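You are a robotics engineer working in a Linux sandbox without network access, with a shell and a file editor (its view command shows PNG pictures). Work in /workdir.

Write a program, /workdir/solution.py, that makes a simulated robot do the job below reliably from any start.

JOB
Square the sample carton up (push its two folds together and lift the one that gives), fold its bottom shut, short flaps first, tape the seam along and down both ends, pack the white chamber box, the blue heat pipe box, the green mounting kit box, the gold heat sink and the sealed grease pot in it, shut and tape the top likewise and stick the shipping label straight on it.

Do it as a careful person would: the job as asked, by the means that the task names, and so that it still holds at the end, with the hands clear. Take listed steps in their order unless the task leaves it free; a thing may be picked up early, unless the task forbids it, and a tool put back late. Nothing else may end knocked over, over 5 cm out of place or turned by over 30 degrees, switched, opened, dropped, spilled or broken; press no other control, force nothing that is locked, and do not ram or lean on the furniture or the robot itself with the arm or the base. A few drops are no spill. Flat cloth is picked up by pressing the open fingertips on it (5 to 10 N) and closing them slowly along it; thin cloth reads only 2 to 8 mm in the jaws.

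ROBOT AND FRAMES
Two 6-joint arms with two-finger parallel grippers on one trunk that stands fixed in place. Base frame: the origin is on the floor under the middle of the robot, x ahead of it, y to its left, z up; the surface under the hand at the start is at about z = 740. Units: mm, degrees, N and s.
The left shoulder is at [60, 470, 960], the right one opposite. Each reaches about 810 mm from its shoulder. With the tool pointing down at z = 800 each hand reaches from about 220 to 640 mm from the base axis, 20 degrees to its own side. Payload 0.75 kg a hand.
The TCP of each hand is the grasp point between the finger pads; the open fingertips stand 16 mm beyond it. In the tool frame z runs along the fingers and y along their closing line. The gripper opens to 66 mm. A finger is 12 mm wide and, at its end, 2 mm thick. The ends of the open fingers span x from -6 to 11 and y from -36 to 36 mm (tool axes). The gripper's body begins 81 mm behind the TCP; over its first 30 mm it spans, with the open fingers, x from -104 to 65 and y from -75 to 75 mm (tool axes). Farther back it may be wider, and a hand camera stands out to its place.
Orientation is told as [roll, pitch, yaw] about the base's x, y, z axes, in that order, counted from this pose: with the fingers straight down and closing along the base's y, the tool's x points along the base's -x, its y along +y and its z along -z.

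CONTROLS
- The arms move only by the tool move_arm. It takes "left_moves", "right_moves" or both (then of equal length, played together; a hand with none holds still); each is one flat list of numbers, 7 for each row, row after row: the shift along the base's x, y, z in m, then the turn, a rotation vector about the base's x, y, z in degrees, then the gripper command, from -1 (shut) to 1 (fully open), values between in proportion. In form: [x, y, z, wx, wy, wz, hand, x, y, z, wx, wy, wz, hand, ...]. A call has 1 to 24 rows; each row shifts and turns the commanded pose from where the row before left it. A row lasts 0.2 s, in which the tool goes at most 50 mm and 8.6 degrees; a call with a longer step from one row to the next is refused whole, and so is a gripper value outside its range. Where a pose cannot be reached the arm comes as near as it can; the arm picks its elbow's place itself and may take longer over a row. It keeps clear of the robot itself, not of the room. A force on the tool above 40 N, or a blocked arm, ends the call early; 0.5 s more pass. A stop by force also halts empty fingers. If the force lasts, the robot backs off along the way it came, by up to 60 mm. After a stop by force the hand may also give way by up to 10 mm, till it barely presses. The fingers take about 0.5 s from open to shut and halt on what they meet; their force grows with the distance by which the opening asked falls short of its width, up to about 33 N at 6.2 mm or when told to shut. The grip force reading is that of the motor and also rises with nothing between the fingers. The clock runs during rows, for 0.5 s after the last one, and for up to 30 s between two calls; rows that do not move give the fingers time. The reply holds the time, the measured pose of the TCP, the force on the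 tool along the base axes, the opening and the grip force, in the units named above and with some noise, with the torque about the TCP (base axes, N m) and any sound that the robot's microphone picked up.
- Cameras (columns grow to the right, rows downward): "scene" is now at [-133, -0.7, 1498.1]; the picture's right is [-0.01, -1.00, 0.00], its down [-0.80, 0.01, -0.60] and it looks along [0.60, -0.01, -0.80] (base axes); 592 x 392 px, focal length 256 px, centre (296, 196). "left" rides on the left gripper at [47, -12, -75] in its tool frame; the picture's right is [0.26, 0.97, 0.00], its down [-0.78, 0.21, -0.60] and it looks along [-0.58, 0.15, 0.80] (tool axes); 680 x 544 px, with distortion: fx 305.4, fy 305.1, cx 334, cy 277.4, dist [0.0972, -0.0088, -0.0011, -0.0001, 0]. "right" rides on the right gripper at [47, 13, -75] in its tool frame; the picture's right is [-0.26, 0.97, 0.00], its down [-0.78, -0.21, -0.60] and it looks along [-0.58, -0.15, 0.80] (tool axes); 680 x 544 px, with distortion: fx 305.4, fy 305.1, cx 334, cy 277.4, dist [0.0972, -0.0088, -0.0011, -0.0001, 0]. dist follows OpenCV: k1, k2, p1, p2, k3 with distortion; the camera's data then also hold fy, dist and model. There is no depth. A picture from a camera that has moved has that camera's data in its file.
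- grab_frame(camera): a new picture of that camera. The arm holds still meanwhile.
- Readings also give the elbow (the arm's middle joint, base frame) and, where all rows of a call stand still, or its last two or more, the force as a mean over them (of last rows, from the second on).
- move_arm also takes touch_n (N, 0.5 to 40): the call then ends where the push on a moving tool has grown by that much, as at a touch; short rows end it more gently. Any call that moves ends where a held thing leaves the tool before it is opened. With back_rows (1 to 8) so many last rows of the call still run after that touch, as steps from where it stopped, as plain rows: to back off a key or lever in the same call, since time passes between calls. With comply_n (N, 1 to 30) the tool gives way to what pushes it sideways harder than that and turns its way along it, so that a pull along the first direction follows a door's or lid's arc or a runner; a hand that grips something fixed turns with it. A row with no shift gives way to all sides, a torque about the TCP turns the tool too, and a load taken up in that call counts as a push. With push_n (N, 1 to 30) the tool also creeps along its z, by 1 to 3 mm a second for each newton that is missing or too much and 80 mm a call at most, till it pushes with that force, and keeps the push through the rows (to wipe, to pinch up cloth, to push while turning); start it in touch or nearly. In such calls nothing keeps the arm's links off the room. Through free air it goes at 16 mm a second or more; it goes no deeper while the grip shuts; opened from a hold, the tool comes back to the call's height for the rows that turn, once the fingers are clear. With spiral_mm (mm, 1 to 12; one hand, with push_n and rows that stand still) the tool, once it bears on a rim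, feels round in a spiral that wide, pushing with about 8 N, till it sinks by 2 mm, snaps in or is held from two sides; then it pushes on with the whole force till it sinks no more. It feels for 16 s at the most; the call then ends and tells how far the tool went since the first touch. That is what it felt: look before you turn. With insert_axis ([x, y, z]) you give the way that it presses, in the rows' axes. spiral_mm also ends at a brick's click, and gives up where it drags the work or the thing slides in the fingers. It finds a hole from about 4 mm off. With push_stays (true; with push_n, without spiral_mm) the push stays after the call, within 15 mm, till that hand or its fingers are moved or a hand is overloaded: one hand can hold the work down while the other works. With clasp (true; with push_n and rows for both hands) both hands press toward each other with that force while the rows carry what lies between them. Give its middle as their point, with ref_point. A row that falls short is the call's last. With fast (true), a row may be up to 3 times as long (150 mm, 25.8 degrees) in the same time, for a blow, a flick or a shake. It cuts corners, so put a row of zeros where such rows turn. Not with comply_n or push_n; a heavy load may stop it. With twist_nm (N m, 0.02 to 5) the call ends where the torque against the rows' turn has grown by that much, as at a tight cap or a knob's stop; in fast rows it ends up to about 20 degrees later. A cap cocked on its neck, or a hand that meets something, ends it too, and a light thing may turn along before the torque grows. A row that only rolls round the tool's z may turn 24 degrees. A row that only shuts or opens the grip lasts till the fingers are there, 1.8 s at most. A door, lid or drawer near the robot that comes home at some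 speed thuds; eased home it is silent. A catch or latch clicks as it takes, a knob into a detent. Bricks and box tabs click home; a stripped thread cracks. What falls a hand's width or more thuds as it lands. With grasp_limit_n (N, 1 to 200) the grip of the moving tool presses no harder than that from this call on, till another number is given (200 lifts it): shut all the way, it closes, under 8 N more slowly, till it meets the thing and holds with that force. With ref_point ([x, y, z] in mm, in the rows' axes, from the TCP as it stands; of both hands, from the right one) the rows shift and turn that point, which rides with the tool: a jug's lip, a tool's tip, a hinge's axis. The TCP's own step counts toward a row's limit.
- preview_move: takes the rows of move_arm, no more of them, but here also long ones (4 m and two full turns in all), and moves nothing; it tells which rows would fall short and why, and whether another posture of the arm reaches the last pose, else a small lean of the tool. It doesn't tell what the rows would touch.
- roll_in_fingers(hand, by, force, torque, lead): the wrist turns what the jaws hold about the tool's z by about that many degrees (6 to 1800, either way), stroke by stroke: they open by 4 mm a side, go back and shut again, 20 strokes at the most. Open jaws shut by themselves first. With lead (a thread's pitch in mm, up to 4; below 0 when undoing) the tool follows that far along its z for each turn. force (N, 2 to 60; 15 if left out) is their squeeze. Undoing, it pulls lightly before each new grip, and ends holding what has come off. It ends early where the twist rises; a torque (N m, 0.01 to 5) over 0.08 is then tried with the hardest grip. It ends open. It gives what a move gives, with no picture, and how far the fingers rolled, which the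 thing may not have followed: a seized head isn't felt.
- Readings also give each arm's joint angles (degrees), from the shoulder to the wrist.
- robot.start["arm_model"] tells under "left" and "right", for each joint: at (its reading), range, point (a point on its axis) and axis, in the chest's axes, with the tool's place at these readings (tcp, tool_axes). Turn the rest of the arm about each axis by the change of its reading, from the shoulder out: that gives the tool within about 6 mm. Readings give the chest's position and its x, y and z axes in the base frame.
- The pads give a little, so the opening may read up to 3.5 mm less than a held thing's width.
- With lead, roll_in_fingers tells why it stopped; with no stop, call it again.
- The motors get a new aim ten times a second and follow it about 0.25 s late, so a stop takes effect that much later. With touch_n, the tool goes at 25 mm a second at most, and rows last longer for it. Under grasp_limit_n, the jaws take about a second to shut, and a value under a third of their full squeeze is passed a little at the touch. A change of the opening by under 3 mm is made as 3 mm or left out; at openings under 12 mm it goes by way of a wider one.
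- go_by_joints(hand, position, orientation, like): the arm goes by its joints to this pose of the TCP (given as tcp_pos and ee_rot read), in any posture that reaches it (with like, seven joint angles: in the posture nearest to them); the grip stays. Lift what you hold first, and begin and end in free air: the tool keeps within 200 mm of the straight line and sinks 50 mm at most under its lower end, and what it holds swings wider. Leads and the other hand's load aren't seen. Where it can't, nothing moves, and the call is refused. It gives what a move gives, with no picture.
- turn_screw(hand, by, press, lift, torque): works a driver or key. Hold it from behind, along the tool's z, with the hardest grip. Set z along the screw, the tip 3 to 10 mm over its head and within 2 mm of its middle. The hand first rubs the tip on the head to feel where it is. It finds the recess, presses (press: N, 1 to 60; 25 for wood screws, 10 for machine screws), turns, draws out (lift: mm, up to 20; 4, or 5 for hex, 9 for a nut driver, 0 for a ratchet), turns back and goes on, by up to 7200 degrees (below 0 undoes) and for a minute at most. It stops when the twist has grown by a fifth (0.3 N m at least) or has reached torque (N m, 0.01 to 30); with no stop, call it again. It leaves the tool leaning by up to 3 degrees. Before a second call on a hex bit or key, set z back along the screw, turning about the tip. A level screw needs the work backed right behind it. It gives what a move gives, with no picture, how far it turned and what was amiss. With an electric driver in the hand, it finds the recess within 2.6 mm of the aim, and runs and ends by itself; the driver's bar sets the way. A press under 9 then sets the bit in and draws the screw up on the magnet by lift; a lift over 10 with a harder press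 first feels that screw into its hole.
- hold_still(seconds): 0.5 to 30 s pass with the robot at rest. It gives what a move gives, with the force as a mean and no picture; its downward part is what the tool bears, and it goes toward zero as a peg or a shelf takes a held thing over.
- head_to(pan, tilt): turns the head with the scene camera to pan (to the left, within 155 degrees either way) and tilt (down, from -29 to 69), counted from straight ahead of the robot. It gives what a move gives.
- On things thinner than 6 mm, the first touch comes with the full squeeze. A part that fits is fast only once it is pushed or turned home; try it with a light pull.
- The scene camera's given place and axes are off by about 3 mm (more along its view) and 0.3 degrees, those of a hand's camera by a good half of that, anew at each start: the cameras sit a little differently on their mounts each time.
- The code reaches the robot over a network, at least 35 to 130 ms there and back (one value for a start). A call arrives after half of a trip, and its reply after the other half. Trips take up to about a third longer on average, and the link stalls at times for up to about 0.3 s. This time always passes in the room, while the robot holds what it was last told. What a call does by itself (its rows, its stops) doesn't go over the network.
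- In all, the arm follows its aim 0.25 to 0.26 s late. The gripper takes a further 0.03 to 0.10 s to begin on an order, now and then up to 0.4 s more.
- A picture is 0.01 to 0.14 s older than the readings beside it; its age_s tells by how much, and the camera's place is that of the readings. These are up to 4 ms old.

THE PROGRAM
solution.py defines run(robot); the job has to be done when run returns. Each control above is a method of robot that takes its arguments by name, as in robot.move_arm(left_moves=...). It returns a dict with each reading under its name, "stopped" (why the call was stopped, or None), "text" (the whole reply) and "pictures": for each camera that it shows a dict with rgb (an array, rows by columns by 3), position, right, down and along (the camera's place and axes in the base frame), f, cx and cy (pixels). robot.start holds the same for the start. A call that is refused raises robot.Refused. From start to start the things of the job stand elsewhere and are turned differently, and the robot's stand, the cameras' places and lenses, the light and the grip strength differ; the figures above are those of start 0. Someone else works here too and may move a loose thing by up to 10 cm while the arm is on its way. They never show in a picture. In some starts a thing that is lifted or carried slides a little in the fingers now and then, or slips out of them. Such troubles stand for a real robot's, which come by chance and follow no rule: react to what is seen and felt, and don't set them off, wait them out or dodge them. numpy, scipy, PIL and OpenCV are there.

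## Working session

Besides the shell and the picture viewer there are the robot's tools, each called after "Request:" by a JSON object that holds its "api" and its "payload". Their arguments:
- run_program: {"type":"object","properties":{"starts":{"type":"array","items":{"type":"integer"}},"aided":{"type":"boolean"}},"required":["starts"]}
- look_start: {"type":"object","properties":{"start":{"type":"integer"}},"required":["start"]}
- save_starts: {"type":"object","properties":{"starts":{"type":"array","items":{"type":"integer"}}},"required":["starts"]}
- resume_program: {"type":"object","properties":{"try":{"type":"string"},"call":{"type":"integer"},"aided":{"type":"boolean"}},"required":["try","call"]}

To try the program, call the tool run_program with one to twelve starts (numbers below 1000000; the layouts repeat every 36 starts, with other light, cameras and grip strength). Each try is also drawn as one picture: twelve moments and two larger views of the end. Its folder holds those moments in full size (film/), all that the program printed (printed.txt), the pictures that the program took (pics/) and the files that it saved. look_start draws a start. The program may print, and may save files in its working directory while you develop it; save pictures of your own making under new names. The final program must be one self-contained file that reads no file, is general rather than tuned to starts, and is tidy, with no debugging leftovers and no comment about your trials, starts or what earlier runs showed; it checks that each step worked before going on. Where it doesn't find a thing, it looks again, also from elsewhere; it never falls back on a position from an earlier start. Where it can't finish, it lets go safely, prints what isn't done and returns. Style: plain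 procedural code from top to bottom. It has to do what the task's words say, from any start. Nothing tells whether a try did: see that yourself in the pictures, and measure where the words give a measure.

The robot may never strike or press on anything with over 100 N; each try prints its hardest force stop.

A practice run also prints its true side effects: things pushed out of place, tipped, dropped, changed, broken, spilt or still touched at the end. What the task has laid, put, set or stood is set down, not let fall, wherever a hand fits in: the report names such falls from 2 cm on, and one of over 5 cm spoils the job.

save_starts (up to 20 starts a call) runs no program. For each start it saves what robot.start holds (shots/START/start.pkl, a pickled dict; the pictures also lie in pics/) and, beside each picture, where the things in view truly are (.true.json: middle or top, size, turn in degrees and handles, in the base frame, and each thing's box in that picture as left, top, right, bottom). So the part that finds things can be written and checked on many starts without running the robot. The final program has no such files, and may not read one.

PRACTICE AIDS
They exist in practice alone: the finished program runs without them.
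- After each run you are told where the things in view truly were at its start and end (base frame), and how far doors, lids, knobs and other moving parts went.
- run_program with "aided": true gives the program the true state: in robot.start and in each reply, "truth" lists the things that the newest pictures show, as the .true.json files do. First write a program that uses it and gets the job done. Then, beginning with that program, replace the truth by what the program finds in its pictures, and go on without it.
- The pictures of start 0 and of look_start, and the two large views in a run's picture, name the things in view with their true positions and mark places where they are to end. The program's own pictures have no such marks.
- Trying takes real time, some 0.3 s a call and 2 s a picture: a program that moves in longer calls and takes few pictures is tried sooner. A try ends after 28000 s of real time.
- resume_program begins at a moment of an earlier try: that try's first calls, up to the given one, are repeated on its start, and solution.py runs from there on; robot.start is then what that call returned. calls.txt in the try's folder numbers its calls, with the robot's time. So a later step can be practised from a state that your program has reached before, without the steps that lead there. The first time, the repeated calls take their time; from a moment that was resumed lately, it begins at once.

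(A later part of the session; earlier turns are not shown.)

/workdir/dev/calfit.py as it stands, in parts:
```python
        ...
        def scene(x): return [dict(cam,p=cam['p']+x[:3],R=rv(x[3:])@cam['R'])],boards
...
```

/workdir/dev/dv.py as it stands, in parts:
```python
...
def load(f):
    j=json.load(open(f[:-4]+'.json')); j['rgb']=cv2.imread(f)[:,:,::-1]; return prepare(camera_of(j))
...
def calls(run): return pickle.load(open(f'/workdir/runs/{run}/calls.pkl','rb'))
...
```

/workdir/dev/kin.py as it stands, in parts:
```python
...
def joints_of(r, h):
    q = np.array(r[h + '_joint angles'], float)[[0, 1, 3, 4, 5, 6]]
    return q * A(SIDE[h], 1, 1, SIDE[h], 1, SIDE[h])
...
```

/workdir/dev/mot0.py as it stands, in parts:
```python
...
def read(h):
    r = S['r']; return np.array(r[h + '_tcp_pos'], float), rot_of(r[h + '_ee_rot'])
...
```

Request:
{"api": "resume_program", "payload": {"try": "014_start108", "call": 25, "aided": true}}

```text
start 108: the program ran to its end; ended at 125 s after 41 calls; force stops 4, the hardest at 40 N; side effects: sample carton left is still touched; sample carton back bottom is still touched; sample gun is still touched; picture: runs/016_start108/film.png
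truly, at the start (base frame, mm): sample carton middle [404.0, -34.0, 742.0], turned -72.0 degrees; white chamber box middle [250.0, 243.0, 754.0], turned -126.0 degrees; sample carton inside top [362.0, -47.0, 828.0], turned -72.0 degrees; blue heat pipe box middle [433.0, 216.0, 753.0], turned -177.0 degrees; green mounting kit box middle [607.0, -48.0, 755.0], turned -88.0 degrees; gold heat sink middle [363.0, 372.0, 755.0], turned -146.0 degrees; sealed grease pot middle [579.0, 124.0, 757.0], turned -157.0 degrees; shipping label middle [605.0, -424.0, 815.0], turned -77.0 degrees; sample carton back bottom flap middle [367.0, -224.0, 752.0], turned to 0.0 degrees (shut 90.0, open 0.0); sample carton front bottom flap middle [315.0, -62.0, 742.0], turned to 0.0 degrees (shut 90.0, open 0.0); sample carton left bottom flap middle [308.0, -28.0, 749.0], turned to 0.0 degrees (shut 90.0, open 0.0); sample carton back wall middle [456.0, -195.0, 752.0], turned to 178.0 degrees (shut 90.0, open 0.0); sample carton left wall middle [394.0, 0.0, 749.0], turned to 2.0 degrees (shut 90.0, open 0.0); sample carton back top flap middle [546.0, -167.0, 752.0], turned to 0.0 degrees (shut 90.0, open 0.0); sample carton front top flap middle [494.0, -5.0, 742.0], turned to 0.0 degrees (shut 90.0, open 0.0); sample carton left top flap middle [479.0, 27.0, 749.0], turned to 0.0 degrees (shut 90.0, open 0.0)
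truly, at the end (base frame, mm): sample carton middle [285.0, -130.0, 876.0], turned -24.0 degrees; white chamber box middle [250.0, 243.0, 754.0], turned -126.0 degrees; sample carton inside top [321.0, -51.0, 921.0], turned -24.0 degrees; blue heat pipe box middle [433.0, 216.0, 753.0], turned -177.0 degrees; green mounting kit box middle [607.0, -48.0, 755.0], turned -88.0 degrees; gold heat sink middle [363.0, 372.0, 755.0], turned -146.0 degrees; sealed grease pot middle [579.0, 124.0, 757.0], turned -157.0 degrees; shipping label middle [605.0, -424.0, 815.0], turned -77.0 degrees; sample carton back bottom flap middle [345.0, -10.0, 944.0], turned to 66.6 degrees (shut 90.0, open 0.0); red tape gun middle [533.0, -103.0, 887.0], turned -155.0 degrees; sample carton back wall middle [361.0, 26.0, 876.0], turned to 91.9 degrees (shut 90.0, open 0.0); sample carton right bottom flap middle [396.0, -83.0, 924.0], turned to 89.2 degrees (shut 90.0, open 0.0); sample carton right wall middle [434.0, -102.0, 876.0], turned to 88.1 degrees (shut 90.0, open 0.0); sample carton front bottom flap middle [299.0, -98.0, 953.0], turned to 52.9 degrees (shut 90.0, open 0.0); sample carton left bottom flap middle [251.0, -21.0, 924.0], turned to 88.8 degrees (shut 90.0, open 0.0); sample carton left wall middle [212.0, -2.0, 876.0], turned to 88.1 degrees (shut 90.0, open 0.0)
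truly, parts that move: sample carton back bottom flap turns from 90 (shut) to 0 (open) degrees: 0 at the start, -0.9 to 90.3 on the way, 66.6 at the end; sample carton front bottom flap turns from 90 (shut) to 0 (open) degrees: 0 at the start, -0.9 to 90.3 on the way, 52.9 at the end; sample carton left bottom flap turns from 90 (shut) to 0 (open) degrees: 0 at the start, 0 to 149.4 on the way, 88.8 at the end; sample carton back wall turns from 90 (shut) to 0 (open) degrees: 178 at the start, 89 to 178 on the way, 91.9 at the end; sample carton left wall turns from 90 (shut) to 0 (open) degrees: 2 at the start, 2 to 91 on the way, 88.1 at the end; sample carton back top flap turns from 90 (shut) to 0 (open) degrees: 0 at the start, -1 to 0.6 on the way, -0.1 at the end; sample carton front top flap turns from 90 (shut) to 0 (open) degrees: 0 at the start, 0 to 1.9 on the way, 1.3 at the end; sample carton left top flap turns from 90 (shut) to 0 (open) degrees: 0 at the start, 0 to 0 on the way, -0 at the end
TROUBLE the right wrist would have to turn over at [  76.    0. 1040.]
```

```bash
cd /workdir/runs/016_start108; cut -c1-220 log.txt
```

```text
[26] see ang 87.3 C [277 2 876] -89 90 [-0 -0 None 0] l [0 0 0] [8 -2 -7] r [0 -2 -3] [7 2 -6]
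[29] folded ang 87.7 C [276 0 876] -89 90 [149.1 149.9 None -0.9] l [-1 -3 3] [-6 4 1] r [-2 3 1] [-3 -2 3]
[30] released ang 87.7 C [276 0 876] -89 90 [88.1 88.7 -0.9 -0.9] l [2 0 0] [8 -7 0] r [-1 -2 -5] [7 5 -3]
[31] see ang 87.7 C [276 0 876] -89 90 [88.1 88.7 -0.9 -0.9] l [2 0 0] [8 -7 0] r [-1 -2 -5] [7 5 -3]
[34] gripped 2.5 2.5 ang 87.7 C [278 1 876] -89 90 [88.1 88.7 1.2 0.9] l [0 1 -5] [-4 5 0] r [-4 0 -2] [-4 -4 1]
[35] led 2.5 2.3 ang 91 C [313 -130 878] -25 89 [88 88.6 1.1 0.1] l [0 -1 0] [1 -2 5] r [0 -2 0] [0 0 3]
[37] free ang 90.8 C [313 -131 876] -25 90 [87.9 88.5 0.4 0.1] l [-2 -1 2] [-1 2 -6] r [1 -1 3] [1 2 -6]
[38] see ang 90.8 C [313 -131 876] -25 90 [87.9 88.5 0.4 0.1] l [-2 -1 2] [-1 2 -6] r [1 -1 3] [1 2 -6]
[38] CHECKPOINT yawed 016_start108 38
[41] folded ang 88.1 C [332 -138 876] -11 90 [90 90 90.3 90.3] l [0 -2 8] [0 -2 12] r [-2 3 8] [4 2 15]
[42] released ang 87.7 C [332 -138 876] -11 90 [89.1 89.1 51.7 51.6] l [0 1 -1] [-1 1 -6] r [1 0 0] [1 2 -4]
[43] see ang 87.7 C [332 -138 876] -11 90 [89.1 89.1 51.7 51.6] l [0 1 -1] [-1 1 -6] r [1 0 0] [1 2 -4]
[43] CHECKPOINT long 016_start108 43
[46] STOP stopped in row 5 (right hand): the force on the tool passed its limit at 40 N (the readings are from after the stop); the commanded pose is now the measured one
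[50] see ang 87.7 C [332 -138 876] -11 90 [89.1 89.1 51.7 51.6] l [0 1 5] [-1 0 0] r [0 0 3] [1 -1 -12]
[50] gun 3.24 -0.06 [49 -15 2] grip [-49 -15 -0] 21.7
[50] CHECKPOINT gun 016_start108 50
[52] held ang 87.7 C [332 -140 876] -11 90 [90 90.1 90.2 90.3] l [-1 -5 13] [-2 -9 21] r [1 0 4] [2 0 -10]
[56] gun 3.28 0.04 [46 -27 1] grip [-46 -27 -2] 21.7
[57] STOP stopped in row 4 (right hand): the force on the tool passed its limit at 40 N (the readings are from after the stop); the commanded pose is now the measured one
[58] start ang 87.7 C [332 -140 876] -11 90 [90 None 89.7 90.2] l [-1 -4 14] [-2 4 4] r [0 0 0] [-11 -3 -4]
[58] gun 3.73 0.01 [44 -28 1] grip [-44 -28 -2] 21.7
[59] STOP stopped in row 3 (right hand): the force on the tool passed its limit at 40 N (the readings are from after the stop); the commanded pose is now the measured one
[60] up ang 87.7 C [332 -140 876] -11 90 [90 None 88.8 89.4] l [-1 -4 14] [-3 7 3] r [0 0 0] [-11 -3 -2]
[60] gun 3.7 1.07 [44 -28 2] grip [-44 -27 -1] 21.7
[64] changed ang 87.7 C [333 -139 876] -11 90 [88.9 89.2 53.1 66.9] l [1 -4 29] [2 0 7] r [1 0 0] [-8 -1 -3]
[64] gun 3.5 0.3 [45 -27 1] grip [-45 -27 -2] 21.7
[65] STOP stopped in row 4 (right hand): the force on the tool passed its limit at 40 N (the readings are from after the stop); the commanded pose is now the measured one
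[66] along ang 88.1 C [285 -130 876] -24 90 [88.8 89.2 52.9 66.6] l [-3 -6 28] [-4 4 0] r [0 0 1] [-8 -3 -2]
[66] gun 1.45 -0.2 [45 -26 0] grip [-45 -26 -1] 21.7
[66] TROUBLE the right wrist would have to turn over at [  76.    0. 1040.]
```

View /workdir/runs/016_start108/film.png

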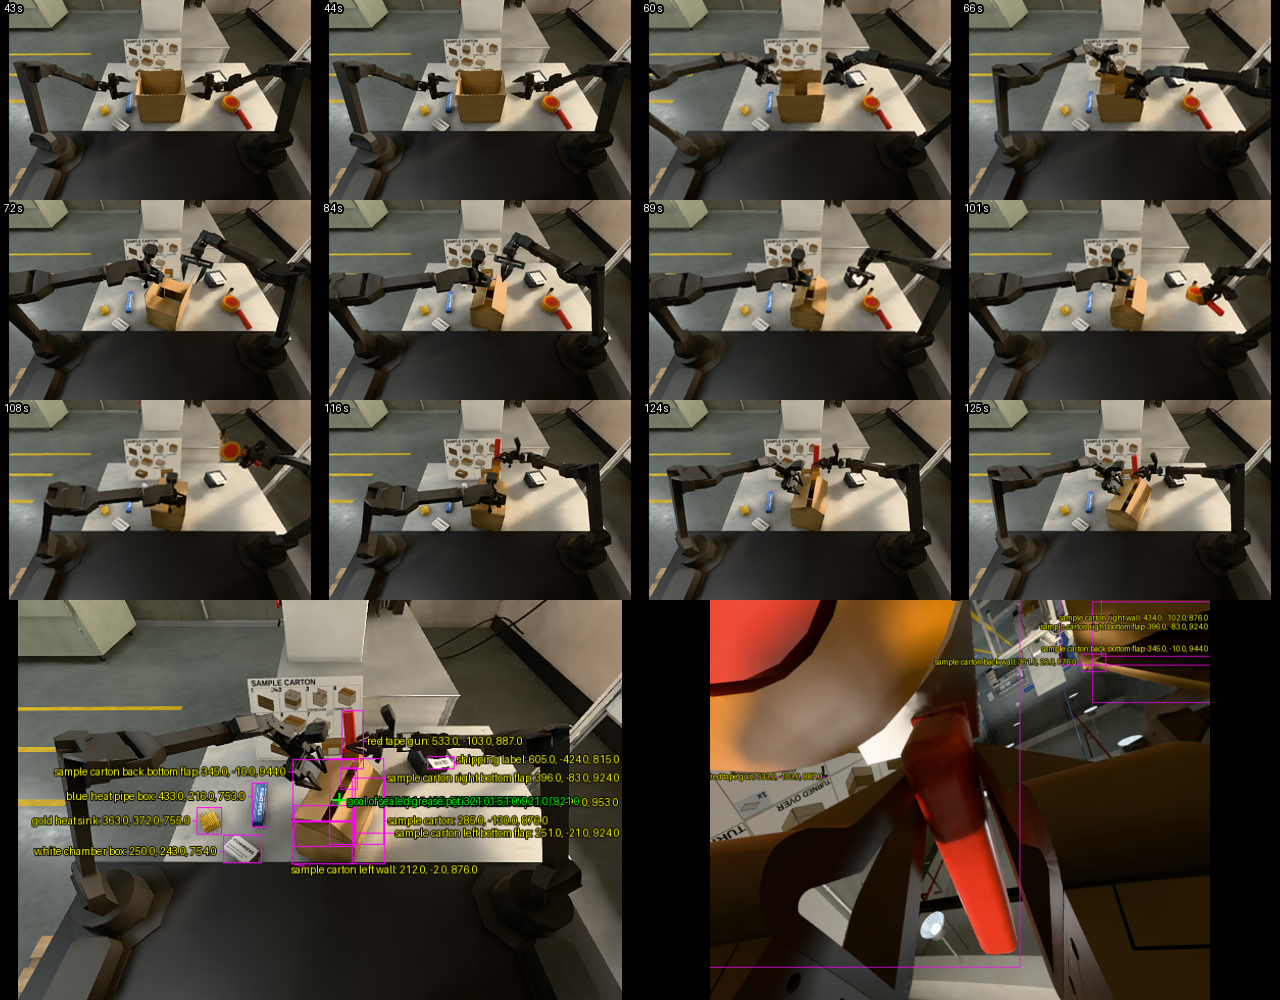

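```bash
cd /workdir/dev; python3 - <<'E'
exec(open('/workdir/dev/dv.py').read())
C=calls('016_start108')
for i,(n,kw,r,s) in enumerate(C):
    k=i+26
    if k in (44,45,46,47,53,54,55,56,57,59,65):
        g=[t for t in r.get('truth',[]) if 'gun' in t['name']]
        print(k,n[:5],len(kw.get('right_moves',[]))//7,'tcp',np.round(r['right_tcp_pos']),'aim',s['aim']['right'][0].round(),'q',joints_of(r,'right').round(),'goal',s['goal']['right'].round(),'F',np.round(r['right_force']),(g[0]['centre'],g[0]['handles']) if g else '')
E
```

```text
44 move_ 24 tcp [ 420. -312.  922.] aim [ 339. -506.  853.] q [14. 20. 93. 20. 82. 31.] goal [ -5.   8. 126.  -4.  58. 167.] F [11.  4. -2.] ([369.0, -481.0, 769.0], [[280.0, -514.0, 769.0]])
45 move_ 23 tcp [ 335. -506.  843.] aim [ 339. -506.  853.] q [ -6.   8. 126.  -2.  57. 167.] goal [ -5.   8. 126.  -4.  58. 167.] F [10.  0. -4.] ([369.0, -481.0, 769.0], [[280.0, -514.0, 769.0]])
46 move_ 5 tcp [ 334. -507.  769.] aim [ 336. -505.  765.] q [ -6.  20. 128.  -3.  43. 169.] goal [ -5.  21. 128.  -5.  43. 169.] F [ 3.  0. -5.] ([372.0, -481.0, 769.0], [[283.0, -513.0, 769.0]])
47 move_ 4 tcp [ 334. -507.  769.] aim [ 339. -507.  774.] q [ -6.  20. 128.  -3.  43. 168.] goal [ -5.  20. 128.  -5.  44. 168.] F [ 3.  0. -1.] ([373.0, -482.0, 769.0], [[284.0, -517.0, 769.0]])
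53 move_ 12 tcp [ 568. -499. 1031.] aim [ 573. -498. 1041.] q [ -1.   2. 110. -20.  14. 145.] goal [ -1.   1. 111. -23.  15. 147.] F [-9.  1. -5.] ([584.0, -449.0, 1032.0], [[549.0, -535.0, 1011.0]])
54 go_by 0 tcp [ 633. -435. 1117.] aim [ 573. -498. 1041.] q [  0.   7. 104. -35. -18. 132.] goal [ -1.   1. 111. -23.  15. 147.] F [-10.  -1.  -3.] ([629.0, -383.0, 1100.0], [[641.0, -477.0, 1108.0]])
55 move_ 17 tcp [ 605. -111. 1094.] aim [ 602. -110. 1113.] q [ 18.  40.  59. -88. -62.  97.] goal [ 19.  40.  59. -89. -61.  96.] F [-17.  -5.  -5.] ([615.0, -107.0, 1039.0], [[621.0, -107.0, 1134.0]])
56 move_ 4 tcp [ 604. -111. 1053.] aim [ 603. -111. 1069.] q [ 18.  42.  63. -84. -63.  89.] goal [ 19.  42.  63. -86. -61.  89.] F [1. 0. 0.] ([613.0, -107.0, 997.0], [[620.0, -107.0, 1092.0]])
57 move_ 7 tcp [ 589. -106. 1007.] aim [ 546. -102. 1104.] q [ 19.  42.  71. -83. -61.  86.] goal [ 22.  32.  81. -80. -59.  80.] F [-11.  -3.  -4.] ([594.0, -104.0, 951.0], [[608.0, -100.0, 1045.0]])
59 move_ 11 tcp [ 572. -102.  976.] aim [ 441.  -81. 1152.] q [ 20.  42.  77. -80. -60.  82.] goal [ 31.  12.  99. -76. -50.  62.] F [-11.  -3.  -2.] ([576.0, -101.0, 920.0], [[591.0, -96.0, 1014.0]])
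65 move_ 18 tcp [529. -98. 941.] aim [ 100.   -1. 1058.] q [ 23.  38.  90. -77. -57.  68.] goal [ 95.  -1. 134.  27. -45. -79.] F [-8. -3. -2.] ([534.0, -103.0, 887.0], [[544.0, -87.0, 980.0]])
```

```bash
cd /workdir; ls runs/016_start108/pics | grep png | tail -7 | tr '\n' ' '; python3 - <<'E'
import cv2,numpy as np,glob,pickle
fs=sorted(glob.glob('runs/016_start108/pics/*scene.png'))[-4:-2]
ims=[cv2.resize(cv2.imread(f)[40:260,190:470],None,fx=2.6,fy=2.6,interpolation=cv2.INTER_CUBIC) for f in fs]
cv2.imwrite('v/a.png',np.hstack(ims))
C=pickle.load(open('runs/016_start108/calls.pkl','rb'))
np.set_printoptions(suppress=True,precision=1,linewidth=150)
for k in (56,57,59): print(k,(np.array(C[k-26][1]['right_moves']).reshape(-1,7)*[1000,1000,1000,1,1,1,1])[:5,:6].round(1).tolist(), C[k-26][2]['right_ft_torque'],C[k-26][2]['time_s'])
E
```

```text
058_scene.png 067_right.png 068_scene.png 078_scene.png 080_scene.png 084_scene.png 086_scene.png 56 [[-0.1, -0.3, -24.9, 0.3, 1.1, -0.2], [0.4, -0.1, -19.7, 0.1, -0.0, -0.1], [0.0, 0.0, 0.0, 0.0, 0.0, 0.0], [0.0, 0.0, 0.0, 0.0, 0.0, 0.0]] [-0.19, -0.01, -0.25] 115.1
57 [[-13.4, 0.2, 39.1, 0.8, -2.6, -0.6], [-19.1, 4.0, -1.6, 0.0, 0.1, -0.1], [-12.4, 2.6, -1.0, 0.0, 0.1, -0.1], [-5.7, 1.2, -0.5, 0.0, 0.0, -0.0], [-5.7, 1.2, -0.5, 0.0, 0.0, -0.0]] [-0.05, -0.03, -0.26] 116.3
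59 [[-21.9, 2.9, 37.4, 1.7, -2.8, -0.2], [-21.9, 2.9, 37.4, 1.7, -2.8, -0.2], [0.2, 0.5, 14.3, -0.1, -0.7, 0.2], [-0.6, -0.2, 8.9, -0.0, 0.0, 0.0], [-0.6, -0.2, 8.9, -0.0, 0.0, 0.0]] [-0.06, 0.01, -0.27] 117.7
```

View /workdir/v/a.png

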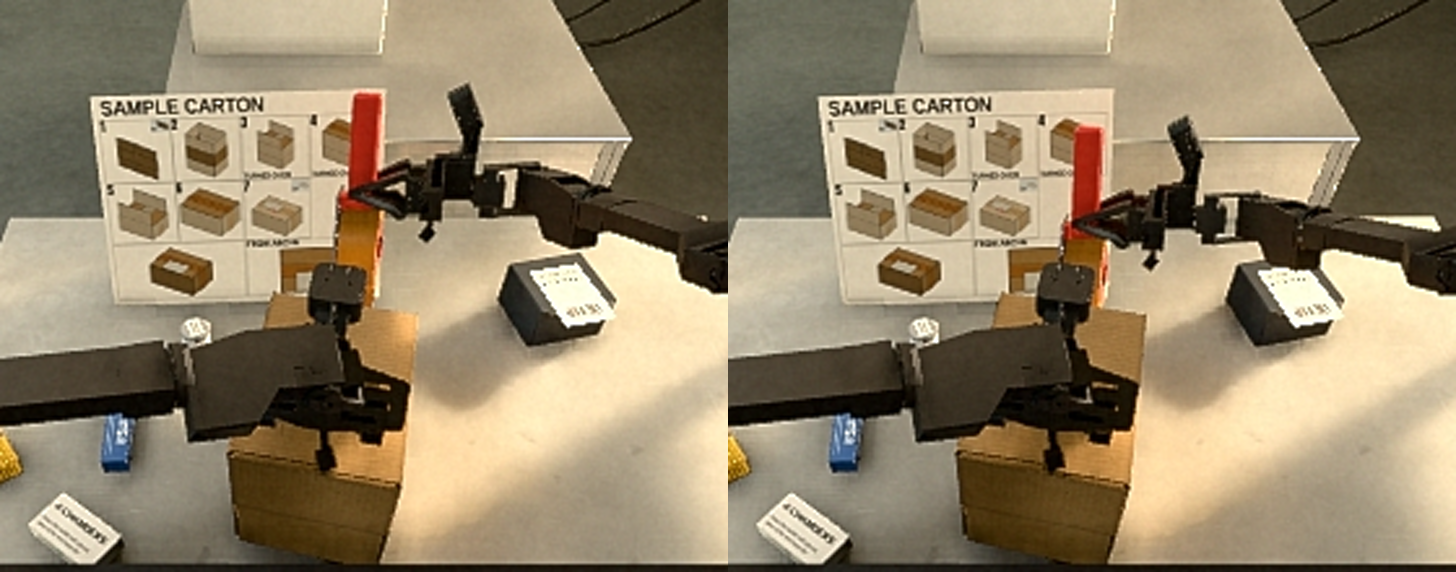

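```bash
cd /workdir && ls dev && cat mk.sh 2>/dev/null || cat dev/mk.sh
```

```text
cal.pkl
calfit.py
calmod.py
devx.py
dog.py
dry.py
dv.py
e1.py
e10.py
e2.py
e3.py
e4.py
e5.py
e6.py
e7.py
e8.py
e9.py
kin.py
lib0.py
mk.sh
mont.py
mot.py
mot0.py
nav.py
sq.py
t.py
tp.py
vis.py
#!/bin/bash
cd /workdir/dev; cat dog.py kin.py vis.py mot.py nav.py "${@:1:$#-1}" devx.py "${@: -1}" > ../solution.py; python3 -m py_compile ../solution.py
```

```bash
cd /workdir/dev && cat kin.py mot.py
```

```text
import numpy as np, cv2, time, pickle
from scipy.spatial.transform import Rotation as Rot
from scipy.optimize import least_squares
DOWN = np.diag([-1.0, 1.0, -1.0])
SIDE = {'left': -1.0, 'right': 1.0}
LIMITS = np.array([[-175, 175], [-104, 70], [2, 178], [-175, 175], [-105, 126], [-175, 175]], float)
def A(*v): return np.array(v, float)
def unit(v):
    v = np.asarray(v, float); return v / np.linalg.norm(v)
def rot_of(rpy): return Rot.from_euler('xyz', rpy, degrees=True).as_matrix() @ DOWN
def rpy_of(R): return Rot.from_matrix(R @ DOWN).as_euler('xyz', degrees=True)
def rv(v): return cv2.Rodrigues(np.radians(np.asarray(v, float)))[0]
def rvof(R): return np.degrees(Rot.from_matrix(R).as_rotvec())
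def Rx(a):
    c, s = np.cos(np.radians(a)), np.sin(np.radians(a)); return np.array([[1, 0, 0], [0, c, -s], [0, s, c]])
def Ry(a):
    c, s = np.cos(np.radians(a)), np.sin(np.radians(a)); return np.array([[c, 0, s], [0, 1, 0], [-s, 0, c]])
def Rz(a):
    c, s = np.cos(np.radians(a)), np.sin(np.radians(a)); return np.array([[c, -s, 0], [s, c, 0], [0, 0, 1]])
def wrap(a): return (a + 180) % 360 - 180
def frame(z, y=None, x=None):
    z = unit(z)
    if y is not None:
        y = np.asarray(y, float); y = unit(y - z * (y @ z)); x = np.cross(y, z)
    else:
        x = np.asarray(x, float); x = unit(x - z * (x @ z)); y = np.cross(z, x)
    return np.column_stack([x, y, z])
def shoulder(h): return A(60, -470 * SIDE[h], 960)
def chain(h, q):
    R1 = Rz(q[0]); R2 = R1 @ Ry(q[1]); R3 = R2 @ Ry(q[2]); R4 = R3 @ Rz(q[3]); R5 = R4 @ Ry(q[4]); R6 = R5 @ Rz(q[5])
    s = shoulder(h); e = s + R2 @ A(59.55, 0, 300); w = e + 300 * R3[:, 2]
    return w + 199.7 * R6[:, 2], R6, np.array([s, s, e, e, w, w]), np.array([R1[:, 2], R2[:, 1], R3[:, 1], R4[:, 2], R5[:, 1], R6[:, 2]])
def fk(h, q): return chain(h, q)[:2]
def ik(h, p, R, near=None, margin=1.0, sides=(1, -1)):
    w = p - 199.7 * R[:, 2] - shoulder(h)
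    up, d = np.hypot(59.55, 300), np.linalg.norm(w)
    c = (d * d - up * up - 300 ** 2) / (2 * up * 300)
    if abs(c) > 0.995: return None
    bend = np.arccos(c); lean = np.degrees(np.arctan2(59.55, 300))
    a1 = np.degrees(np.arctan2(w[1], w[0]))
    a2 = np.degrees(np.arctan2(np.hypot(w[0], w[1]), w[2]) - np.arctan2(300 * np.sin(bend), up + 300 * np.cos(bend))) - lean
    a3 = np.degrees(bend) + lean
    M = (Rz(a1) @ Ry(a2 + a3)).T @ R
    out = []
    for s in sides:
        q = A(a1, a2, a3, np.degrees(np.arctan2(s * M[1, 2], s * M[0, 2])), s * np.degrees(np.arccos(np.clip(M[2, 2], -1, 1))), np.degrees(np.arctan2(s * M[2, 1], -s * M[2, 0])))
        if np.all(q > LIMITS[:, 0] + margin) and np.all(q < LIMITS[:, 1] - margin): out.append(q)
    if not out: return None
    near = A(0, 0, 90, 0, 60, 0) if near is None else near
    return min(out, key=lambda q: np.abs(q - near)[3:].sum())
def joints_of(r, h):
    q = np.array(r[h + '_joint angles'], float)[[0, 1, 3, 4, 5, 6]]
    return q * A(SIDE[h], 1, 1, SIDE[h], 1, SIDE[h])
def project(cam, P):
    c = (np.asarray(P, float) - cam['p']) @ cam['R']
    z = np.maximum(c[..., 2], 1e-3); x, y = c[..., 0] / z, c[..., 1] / z
    k1, k2, p1, p2 = cam['dist'][:4]
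    r2 = np.minimum(x * x + y * y, 3.5); g = 1 + k1 * r2 + k2 * r2 * r2
    return np.stack([cam['fx'] * (x * g + 2 * p1 * x * y + p2 * (r2 + 2 * x * x)) + cam['cx'], cam['fy'] * (y * g + p1 * (r2 + 2 * y * y) + 2 * p2 * x * y) + cam['cy']], -1)
def rays(cam, uv):
    uv = np.asarray(uv, float).reshape(-1, 1, 2)
    K = np.array([[cam['fx'], 0, cam['cx']], [0, cam['fy'], cam['cy']], [0, 0, 1]])
    xy = cv2.undistortPoints(uv, K, cam['dist']).reshape(-1, 2)
    return np.column_stack([xy, np.ones(len(xy))]) @ cam['R'].T
def on_plane(cam, uv, z):
    d = rays(cam, uv); return cam['p'] + d * ((z - cam['p'][2]) / d[:, 2])[:, None]
def camera_of(pic):
    R = np.column_stack([pic['right'], pic['down'], pic['along']]).astype(float)
    u, _, v = np.linalg.svd(R)
    return {'p': np.array(pic['position'], float), 'R': u @ v, 'fx': float(pic['f']), 'fy': float(pic.get('fy', pic['f'])), 'cx': float(pic['cx']), 'cy': float(pic['cy']), 'dist': np.array(pic.get('dist', [0] * 5), float), 'rgb': pic.get('rgb')}
S = {}
HANDS = ('left', 'right')
UP = A(0, 0, 1)
class Trouble(Exception):
    """A step did not work and cannot be mended."""
def read_pose(h):
    r = S['reply']; return np.array(r[h + '_tcp_pos'], float), rot_of(r[h + '_ee_rot'])
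def joints(h): return joints_of(S['reply'], h) + S['offset'][h]
def pose(h):
    q = joints_of(S['reply'], h); p, R = read_pose(h)
    (p0, R0), (p1, R1) = fk(h, q), fk(h, q + S['offset'][h])
    return p + p1 - p0, R1 @ R0.T @ R
def force(h): return np.array(S['reply'][h + '_force'], float)
def width(h): return float(S['reply'][h + '_width'])
def weight_torque(h, q):
    p, R, at, axes = chain(h, q); s, e, w = at[0], at[2], at[4]; g = np.zeros(6)
    for last, c, kg in ((1, (s + e) / 2, 0.8), (2, e + 0.35 * (w - e), 0.32), (3, e + 0.85 * (w - e), 0.42), (5, p - R @ A(-10, 0, 125), 0.85), (5, p + R @ S['load'][h][0], S['load'][h][1])):
        g[:last + 1] += (np.cross((c - at[:last + 1]) / 1000, A(0, 0, -9.81 * kg)) * axes[:last + 1]).sum(1)
    return g
def aim_for(h, q, way):
    """The pose to command so that the soft joints come to rest at q after turning the given way."""
    g = weight_torque(h, q)
    p, R = fk(h, q - S['offset'][h] - A(0, 0.177, 0.05, 0.17, 0.5, 0) * g + way * A(0.22, 0.68 + 0.074 * abs(g[1]), 0.52, 0.3, 0.3, 0.22))
    return p + S['trim'][h], R
def begin(robot):
    S.update(robot=robot, reply=robot.start, offset={h: np.zeros(6) for h in HANDS}, fix={c: np.zeros(6) for c in HANDS + ('scene',)}, jaw={h: 66.0 for h in HANDS}, load={h: (np.zeros(3), 0) for h in HANDS}, aim={}, goal={}, way={}, trim={}, things={}, held={h: np.zeros((0, 4)) for h in HANDS})
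    for h in HANDS: resync(h)
def resync(h):
    """After a stop the command lies where the arm is."""
    S['goal'][h] = joints(h); S['way'][h] = np.zeros(6); S['trim'][h] = np.zeros(3); S['aim'][h] = aim_for(h, S['goal'][h], 0)
def anchor(h):
    """Sets the command anew in free air, so that it is known exactly."""
    resync(h); p, R = aim_for(h, S['goal'][h], 0)
    S['reply'] = S['robot'].go_by_joints(hand=h, position=p.tolist(), orientation=rpy_of(R).tolist()); S['aim'][h] = p, R
def play(paths, **options):
    """paths[h]: list of (true joint angles, jaw opening), one for each row. Tells whether it ran to its end."""
    n = max(len(p) for p in paths.values()); rows = {h: [] for h in paths}; aims = {h: [] for h in paths}
    for i in range(n):
        step = {}
        for h, path in paths.items():
            q, jaw = path[min(i, len(path) - 1)]; d = q - S['goal'][h]
            S['way'][h] = np.where(np.abs(d) > 0.03, np.sign(d), S['way'][h]); S['goal'][h] = q
            if jaw is not None: S['jaw'][h] = jaw
            old, new = S['aim'][h], aim_for(h, q, S['way'][h]); S['aim'][h] = new
            step[h] = (new[0] - old[0], rvof(new[1] @ old[1].T), old)
        parts = max(1, int(np.ceil(max(max(np.linalg.norm(a) / 49.5, np.linalg.norm(b) / 8.55) for a, b, _ in step.values()))))
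        for h, (a, b, old) in step.items():
            rows[h] += [[*(a / parts / 1000), *(b / parts), np.clip(S['jaw'][h] / 33 - 1, -1, 1)]] * parts
    for i in range(0, len(rows[h]), 24):
        S['reply'] = S['robot'].move_arm(**{h + '_moves': [float(v) for row in rows[h][i:i + 24] for v in row] for h in rows}, **options)
        if S['reply']['stopped'] or 'out of reach' in S['reply']['text']:
            for h in paths: resync(h)
            return False
    return True
def solve(h, p, R, near=None):
    q = ik(h, np.asarray(p, float), R, sides=[np.sign(S['goal'][h][4])])
    if q is None: raise Trouble(f'the {h} hand cannot reach {np.round(p)}')
    return q
def through(h, poses):
    path, q = [], S['goal'][h]
    for p, R, jaw in poses:
        q, old = solve(h, p, R, q), q; path.append((q, jaw))
        if np.abs(q - old).max() > 45: raise Trouble(f'the {h} wrist would have to turn over at {np.round(p)}')
    return path
def plan(h, poses):
    """Joint angles for all poses in the wrist posture that has most room, and that room in degrees."""
    best = (None, -9)
    for side in (1, -1):
        Q = [ik(h, *poses[0][:2], sides=[side])]
        for p, R, *_ in poses[1:]:
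            if Q[-1] is not None: Q.append(ik(h, p, R, sides=[side]))
        if Q[-1] is None or (len(Q) > 1 and np.abs(np.diff(Q, axis=0)).max() > 90): continue
        Q = np.array(Q)
        room = min((Q - LIMITS[:, 0]).min(), (LIMITS[:, 1] - Q).min(), np.abs(Q[:, 4]).min() - 8, Q[:, 2].min() - 25)
        if room > best[1] and best[1] < 3: best = (Q, room)
    return best
def jump(h, q):
    """Goes by the joints, also into the wrist's other posture."""
    S['trim'][h] = np.zeros(3); way = np.sign(q - S['goal'][h]); p, R = aim_for(h, q, way)
    like = np.insert((q - S['offset'][h]) * A(SIDE[h], 1, 1, SIDE[h], 1, SIDE[h]), 2, 0)
    S['reply'] = S['robot'].go_by_joints(hand=h, position=p.tolist(), orientation=rpy_of(R).tolist(), like=like.tolist())
    S['goal'][h], S['way'][h], S['aim'][h] = q, way, (p, R)
    if S['reply']['stopped']: resync(h)
    return not S['reply']['stopped']
def line(a, b, n):
    turn = rvof(b[1] @ a[1].T)
    return [(a[0] + (b[0] - a[0]) * t, rv(turn * t) @ a[1], b[2] if len(b) > 2 else None) for t in np.arange(1, n + 1) / n]
def rows_for(a, b, step):
    return max(1, int(np.ceil(max(np.linalg.norm(b[0] - a[0]) / step, np.linalg.norm(rvof(b[1] @ a[1].T)) / min(8, step / 3)))))
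def goal(h): return fk(h, S['goal'][h])
def go(step=40, wait=0, options=None, **goals):
    n = max(rows_for(goal(h), g, step) for h, g in goals.items())
    paths = {h: through(h, line(goal(h), g, n)) for h, g in goals.items()}
    return play({h: p + p[-1:] * wait for h, p in paths.items()}, **(options or {}))
def swing(wait=0, **goals):
    """Goes by the joints; a goal is (joint angles, jaw) or (position, rotation, jaw)."""
    for h in goals: S['trim'][h] = np.zeros(3)
    ends = {h: g[0] if len(g[0]) == 6 else solve(h, g[0], g[1]) for h, g in goals.items()}; n = 1
    for h, q in ends.items():
        P = [fk(h, S['goal'][h] + (q - S['goal'][h]) * t) for t in np.linspace(0, 1, 11)]
        n = max([n, int(np.abs(q - S['goal'][h]).max() / 10) + 1] + [int(10 * max(np.linalg.norm(a[0] - b[0]) / 45, np.linalg.norm(rvof(a[1] @ b[1].T)) / 7.8)) + 1 for a, b in zip(P, P[1:])])
    return play({h: [(S['goal'][h] + (q - S['goal'][h]) * min(1, (i + 1) / n), goals[h][-1]) for i in range(n + wait)] for h, q in ends.items()})
def jaws(wait=3, options=None, **openings):
    return play({h: [(S['goal'][h], w)] * wait for h, w in openings.items()}, **(options or {}))
def settle(*hands):
    """In free air: trims the command by most of what the hand has missed its goal by."""
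    for h in hands: S['trim'][h] = np.clip(S['trim'][h] + 0.8 * (goal(h)[0] - pose(h)[0]), -8, 8)
def look(name):
    raw = prepare(camera_of(S['robot'].grab_frame(camera=name)['pictures'][name]))
    raw['name'] = name
    if name != 'scene':
        raw['q'] = joints_of(S['reply'], name); p, R = fk(name, raw['q'])
        raw['mount'] = (R.T @ (raw['p'] - p), R.T @ raw['R'])
    raw['told'] = (raw['p'], raw['R'])
    return corrected(raw, S['offset'].get(name), S['fix'][name])
def corrected(cam, offset, fix):
    p, R = cam['told']
    if cam['name'] != 'scene':
        t, T = fk(cam['name'], cam['q'] + offset); p, R = t + T @ cam['mount'][0], T @ cam['mount'][1]
    return dict(cam, p=p + R @ fix[:3], R=R @ rv(fix[3:]))
def mirror(h, v): return A(v[0], v[1] * SIDE[h], v[2])
def park(*hands):
    swing(**{h: (A(SIDE[h] * 20, -25, 115, 0, 75, SIDE[h] * 20), 66) for h in hands})
def top_view(cam, image, z, box, cell):
    X, Y = np.meshgrid(np.arange(box[0], box[1], cell), np.arange(box[2], box[3], cell), indexing='ij')
    P = np.stack([X, Y, X * 0 + z], -1); uv = project(cam, P).astype(np.float32)
    uv[(P - cam['p']) @ cam['R'][:, 2] < 10] = -9
    return cv2.remap(image, uv[..., 0], uv[..., 1], cv2.INTER_LINEAR)
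FLAT = carton_boards(2, np.zeros((2, 4)))
def find_flat(cam):
    card = np.where(cam['light'] < cam['dark'], 0, np.where((cam['share'] > 0.25) & (cam['share'] < 0.68), 1, -1)).astype(np.float32)
    box, cell = (-20, 800, -560, 400), 5; seen = top_view(cam, card, TABLE + 12, box, cell); best = (-1, None)
    u, v = np.meshgrid(np.arange(-56, 57) * cell, np.arange(-56, 57) * cell, indexing='ij')
    for yaw in range(-140, -39, 3):
        c, s = np.cos(np.radians(yaw)), np.sin(np.radians(yaw)); a, b = np.abs(u * c + v * s), np.abs(v * c - u * s)
        score = cv2.filter2D(seen, -1, np.where((a < 205) & (b < 137), 1, np.where((a < 225) & (b < 157), -1, 0)).astype(np.float32), borderType=cv2.BORDER_CONSTANT)
        i, j = np.unravel_index(score.argmax(), score.shape)
        if score[i, j] > best[0]: best = (score[i, j], A(box[0] + i * cell, box[2] + j * cell, yaw))
    if best[0] < 2200: return None
    x, n, _, _ = fit_outline(lambda x: ([cam], placed(FLAT, *flat_pose(*x))), best[1], [20, 20, 5], [6, 4, 3])
    return x if n > 20 else None
def view_joints(h, eye, target, roll):
    """Joint angles that put the hand's camera near eye with the target in the clear part of its picture."""
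    for _ in range(14):
        z = unit(target - eye); R = frame(z, x=A(-1, 0, 0)); q = ik(h, eye + 75 * z, R, margin=0)
        if q is not None:
            q[5] = roll; R = fk(h, q)[1] @ Ry(20); q = ik(h, eye - R @ A(47, 0, -75), R, q, margin=4)
        if q is not None and q[2] > 40 and q[4] > 15: return q
        eye = eye + 15 * unit(shoulder(h) - eye) * A(1, 1, 0)
def calibrate(scene, flat):
    mid = A(flat[0], flat[1], TABLE); cams = [scene]
    for h in HANDS:
        for offset, roll in (((-20, -130, 340), 10), ((-130, -110, 300), 70), ((-20, -300, 260), 120), ((110, -200, 290), -10), ((-40, -220, 340), -80)):
            q = view_joints(h, np.clip(mid + mirror(h, offset), (270, -900, 0), (560, 900, 2000)), mid, roll * SIDE[h])
            if q is not None: swing(wait=2, **{h: (q, 66)}); cams.append(look(h))
        park(h)
    def world(x):
        offset = {'left': x[3:9], 'right': x[9:15]}; fix = {'left': x[15:21], 'right': x[21:27], 'scene': x[27:33]}
        return [corrected(c, offset.get(c['name']), fix[c['name']] + slack) for c, slack in zip(cams, x[33:].reshape(-1, 6))], placed(FLAT, *flat_pose(*x[:3]))
    spread = np.r_[10, 10, 2, [0.5, 0.5, 0.5, 1.5, 1.5, 1.5] * 2, [0.6, 0.6, 1, 0.08, 0.08, 0.08] * 2, 3, 3, 5, 0.3, 0.3, 0.3, [1, 1, 1, 0.12, 0.12, 0.12] * len(cams)]
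    x, n, error, total = fit_outline(world, np.r_[flat, 0 * spread[3:]], spread, [45, 30, 20, 10, 5, 3, 3, 2, 2], gap=10)
    S['offset'] = {'left': x[3:9], 'right': x[9:15]}; S['fix'] = {'left': x[15:21], 'right': x[21:27], 'scene': x[27:33]}
    for h in HANDS: S['goal'][h] = S['goal'][h] + S['offset'][h]
    log('calibrated', x[:3], n, total, error, x[3:9], x[9:15], x[15:33], np.abs(x[33:].reshape(-1, 6)).max(0))
    return x[:3]
```

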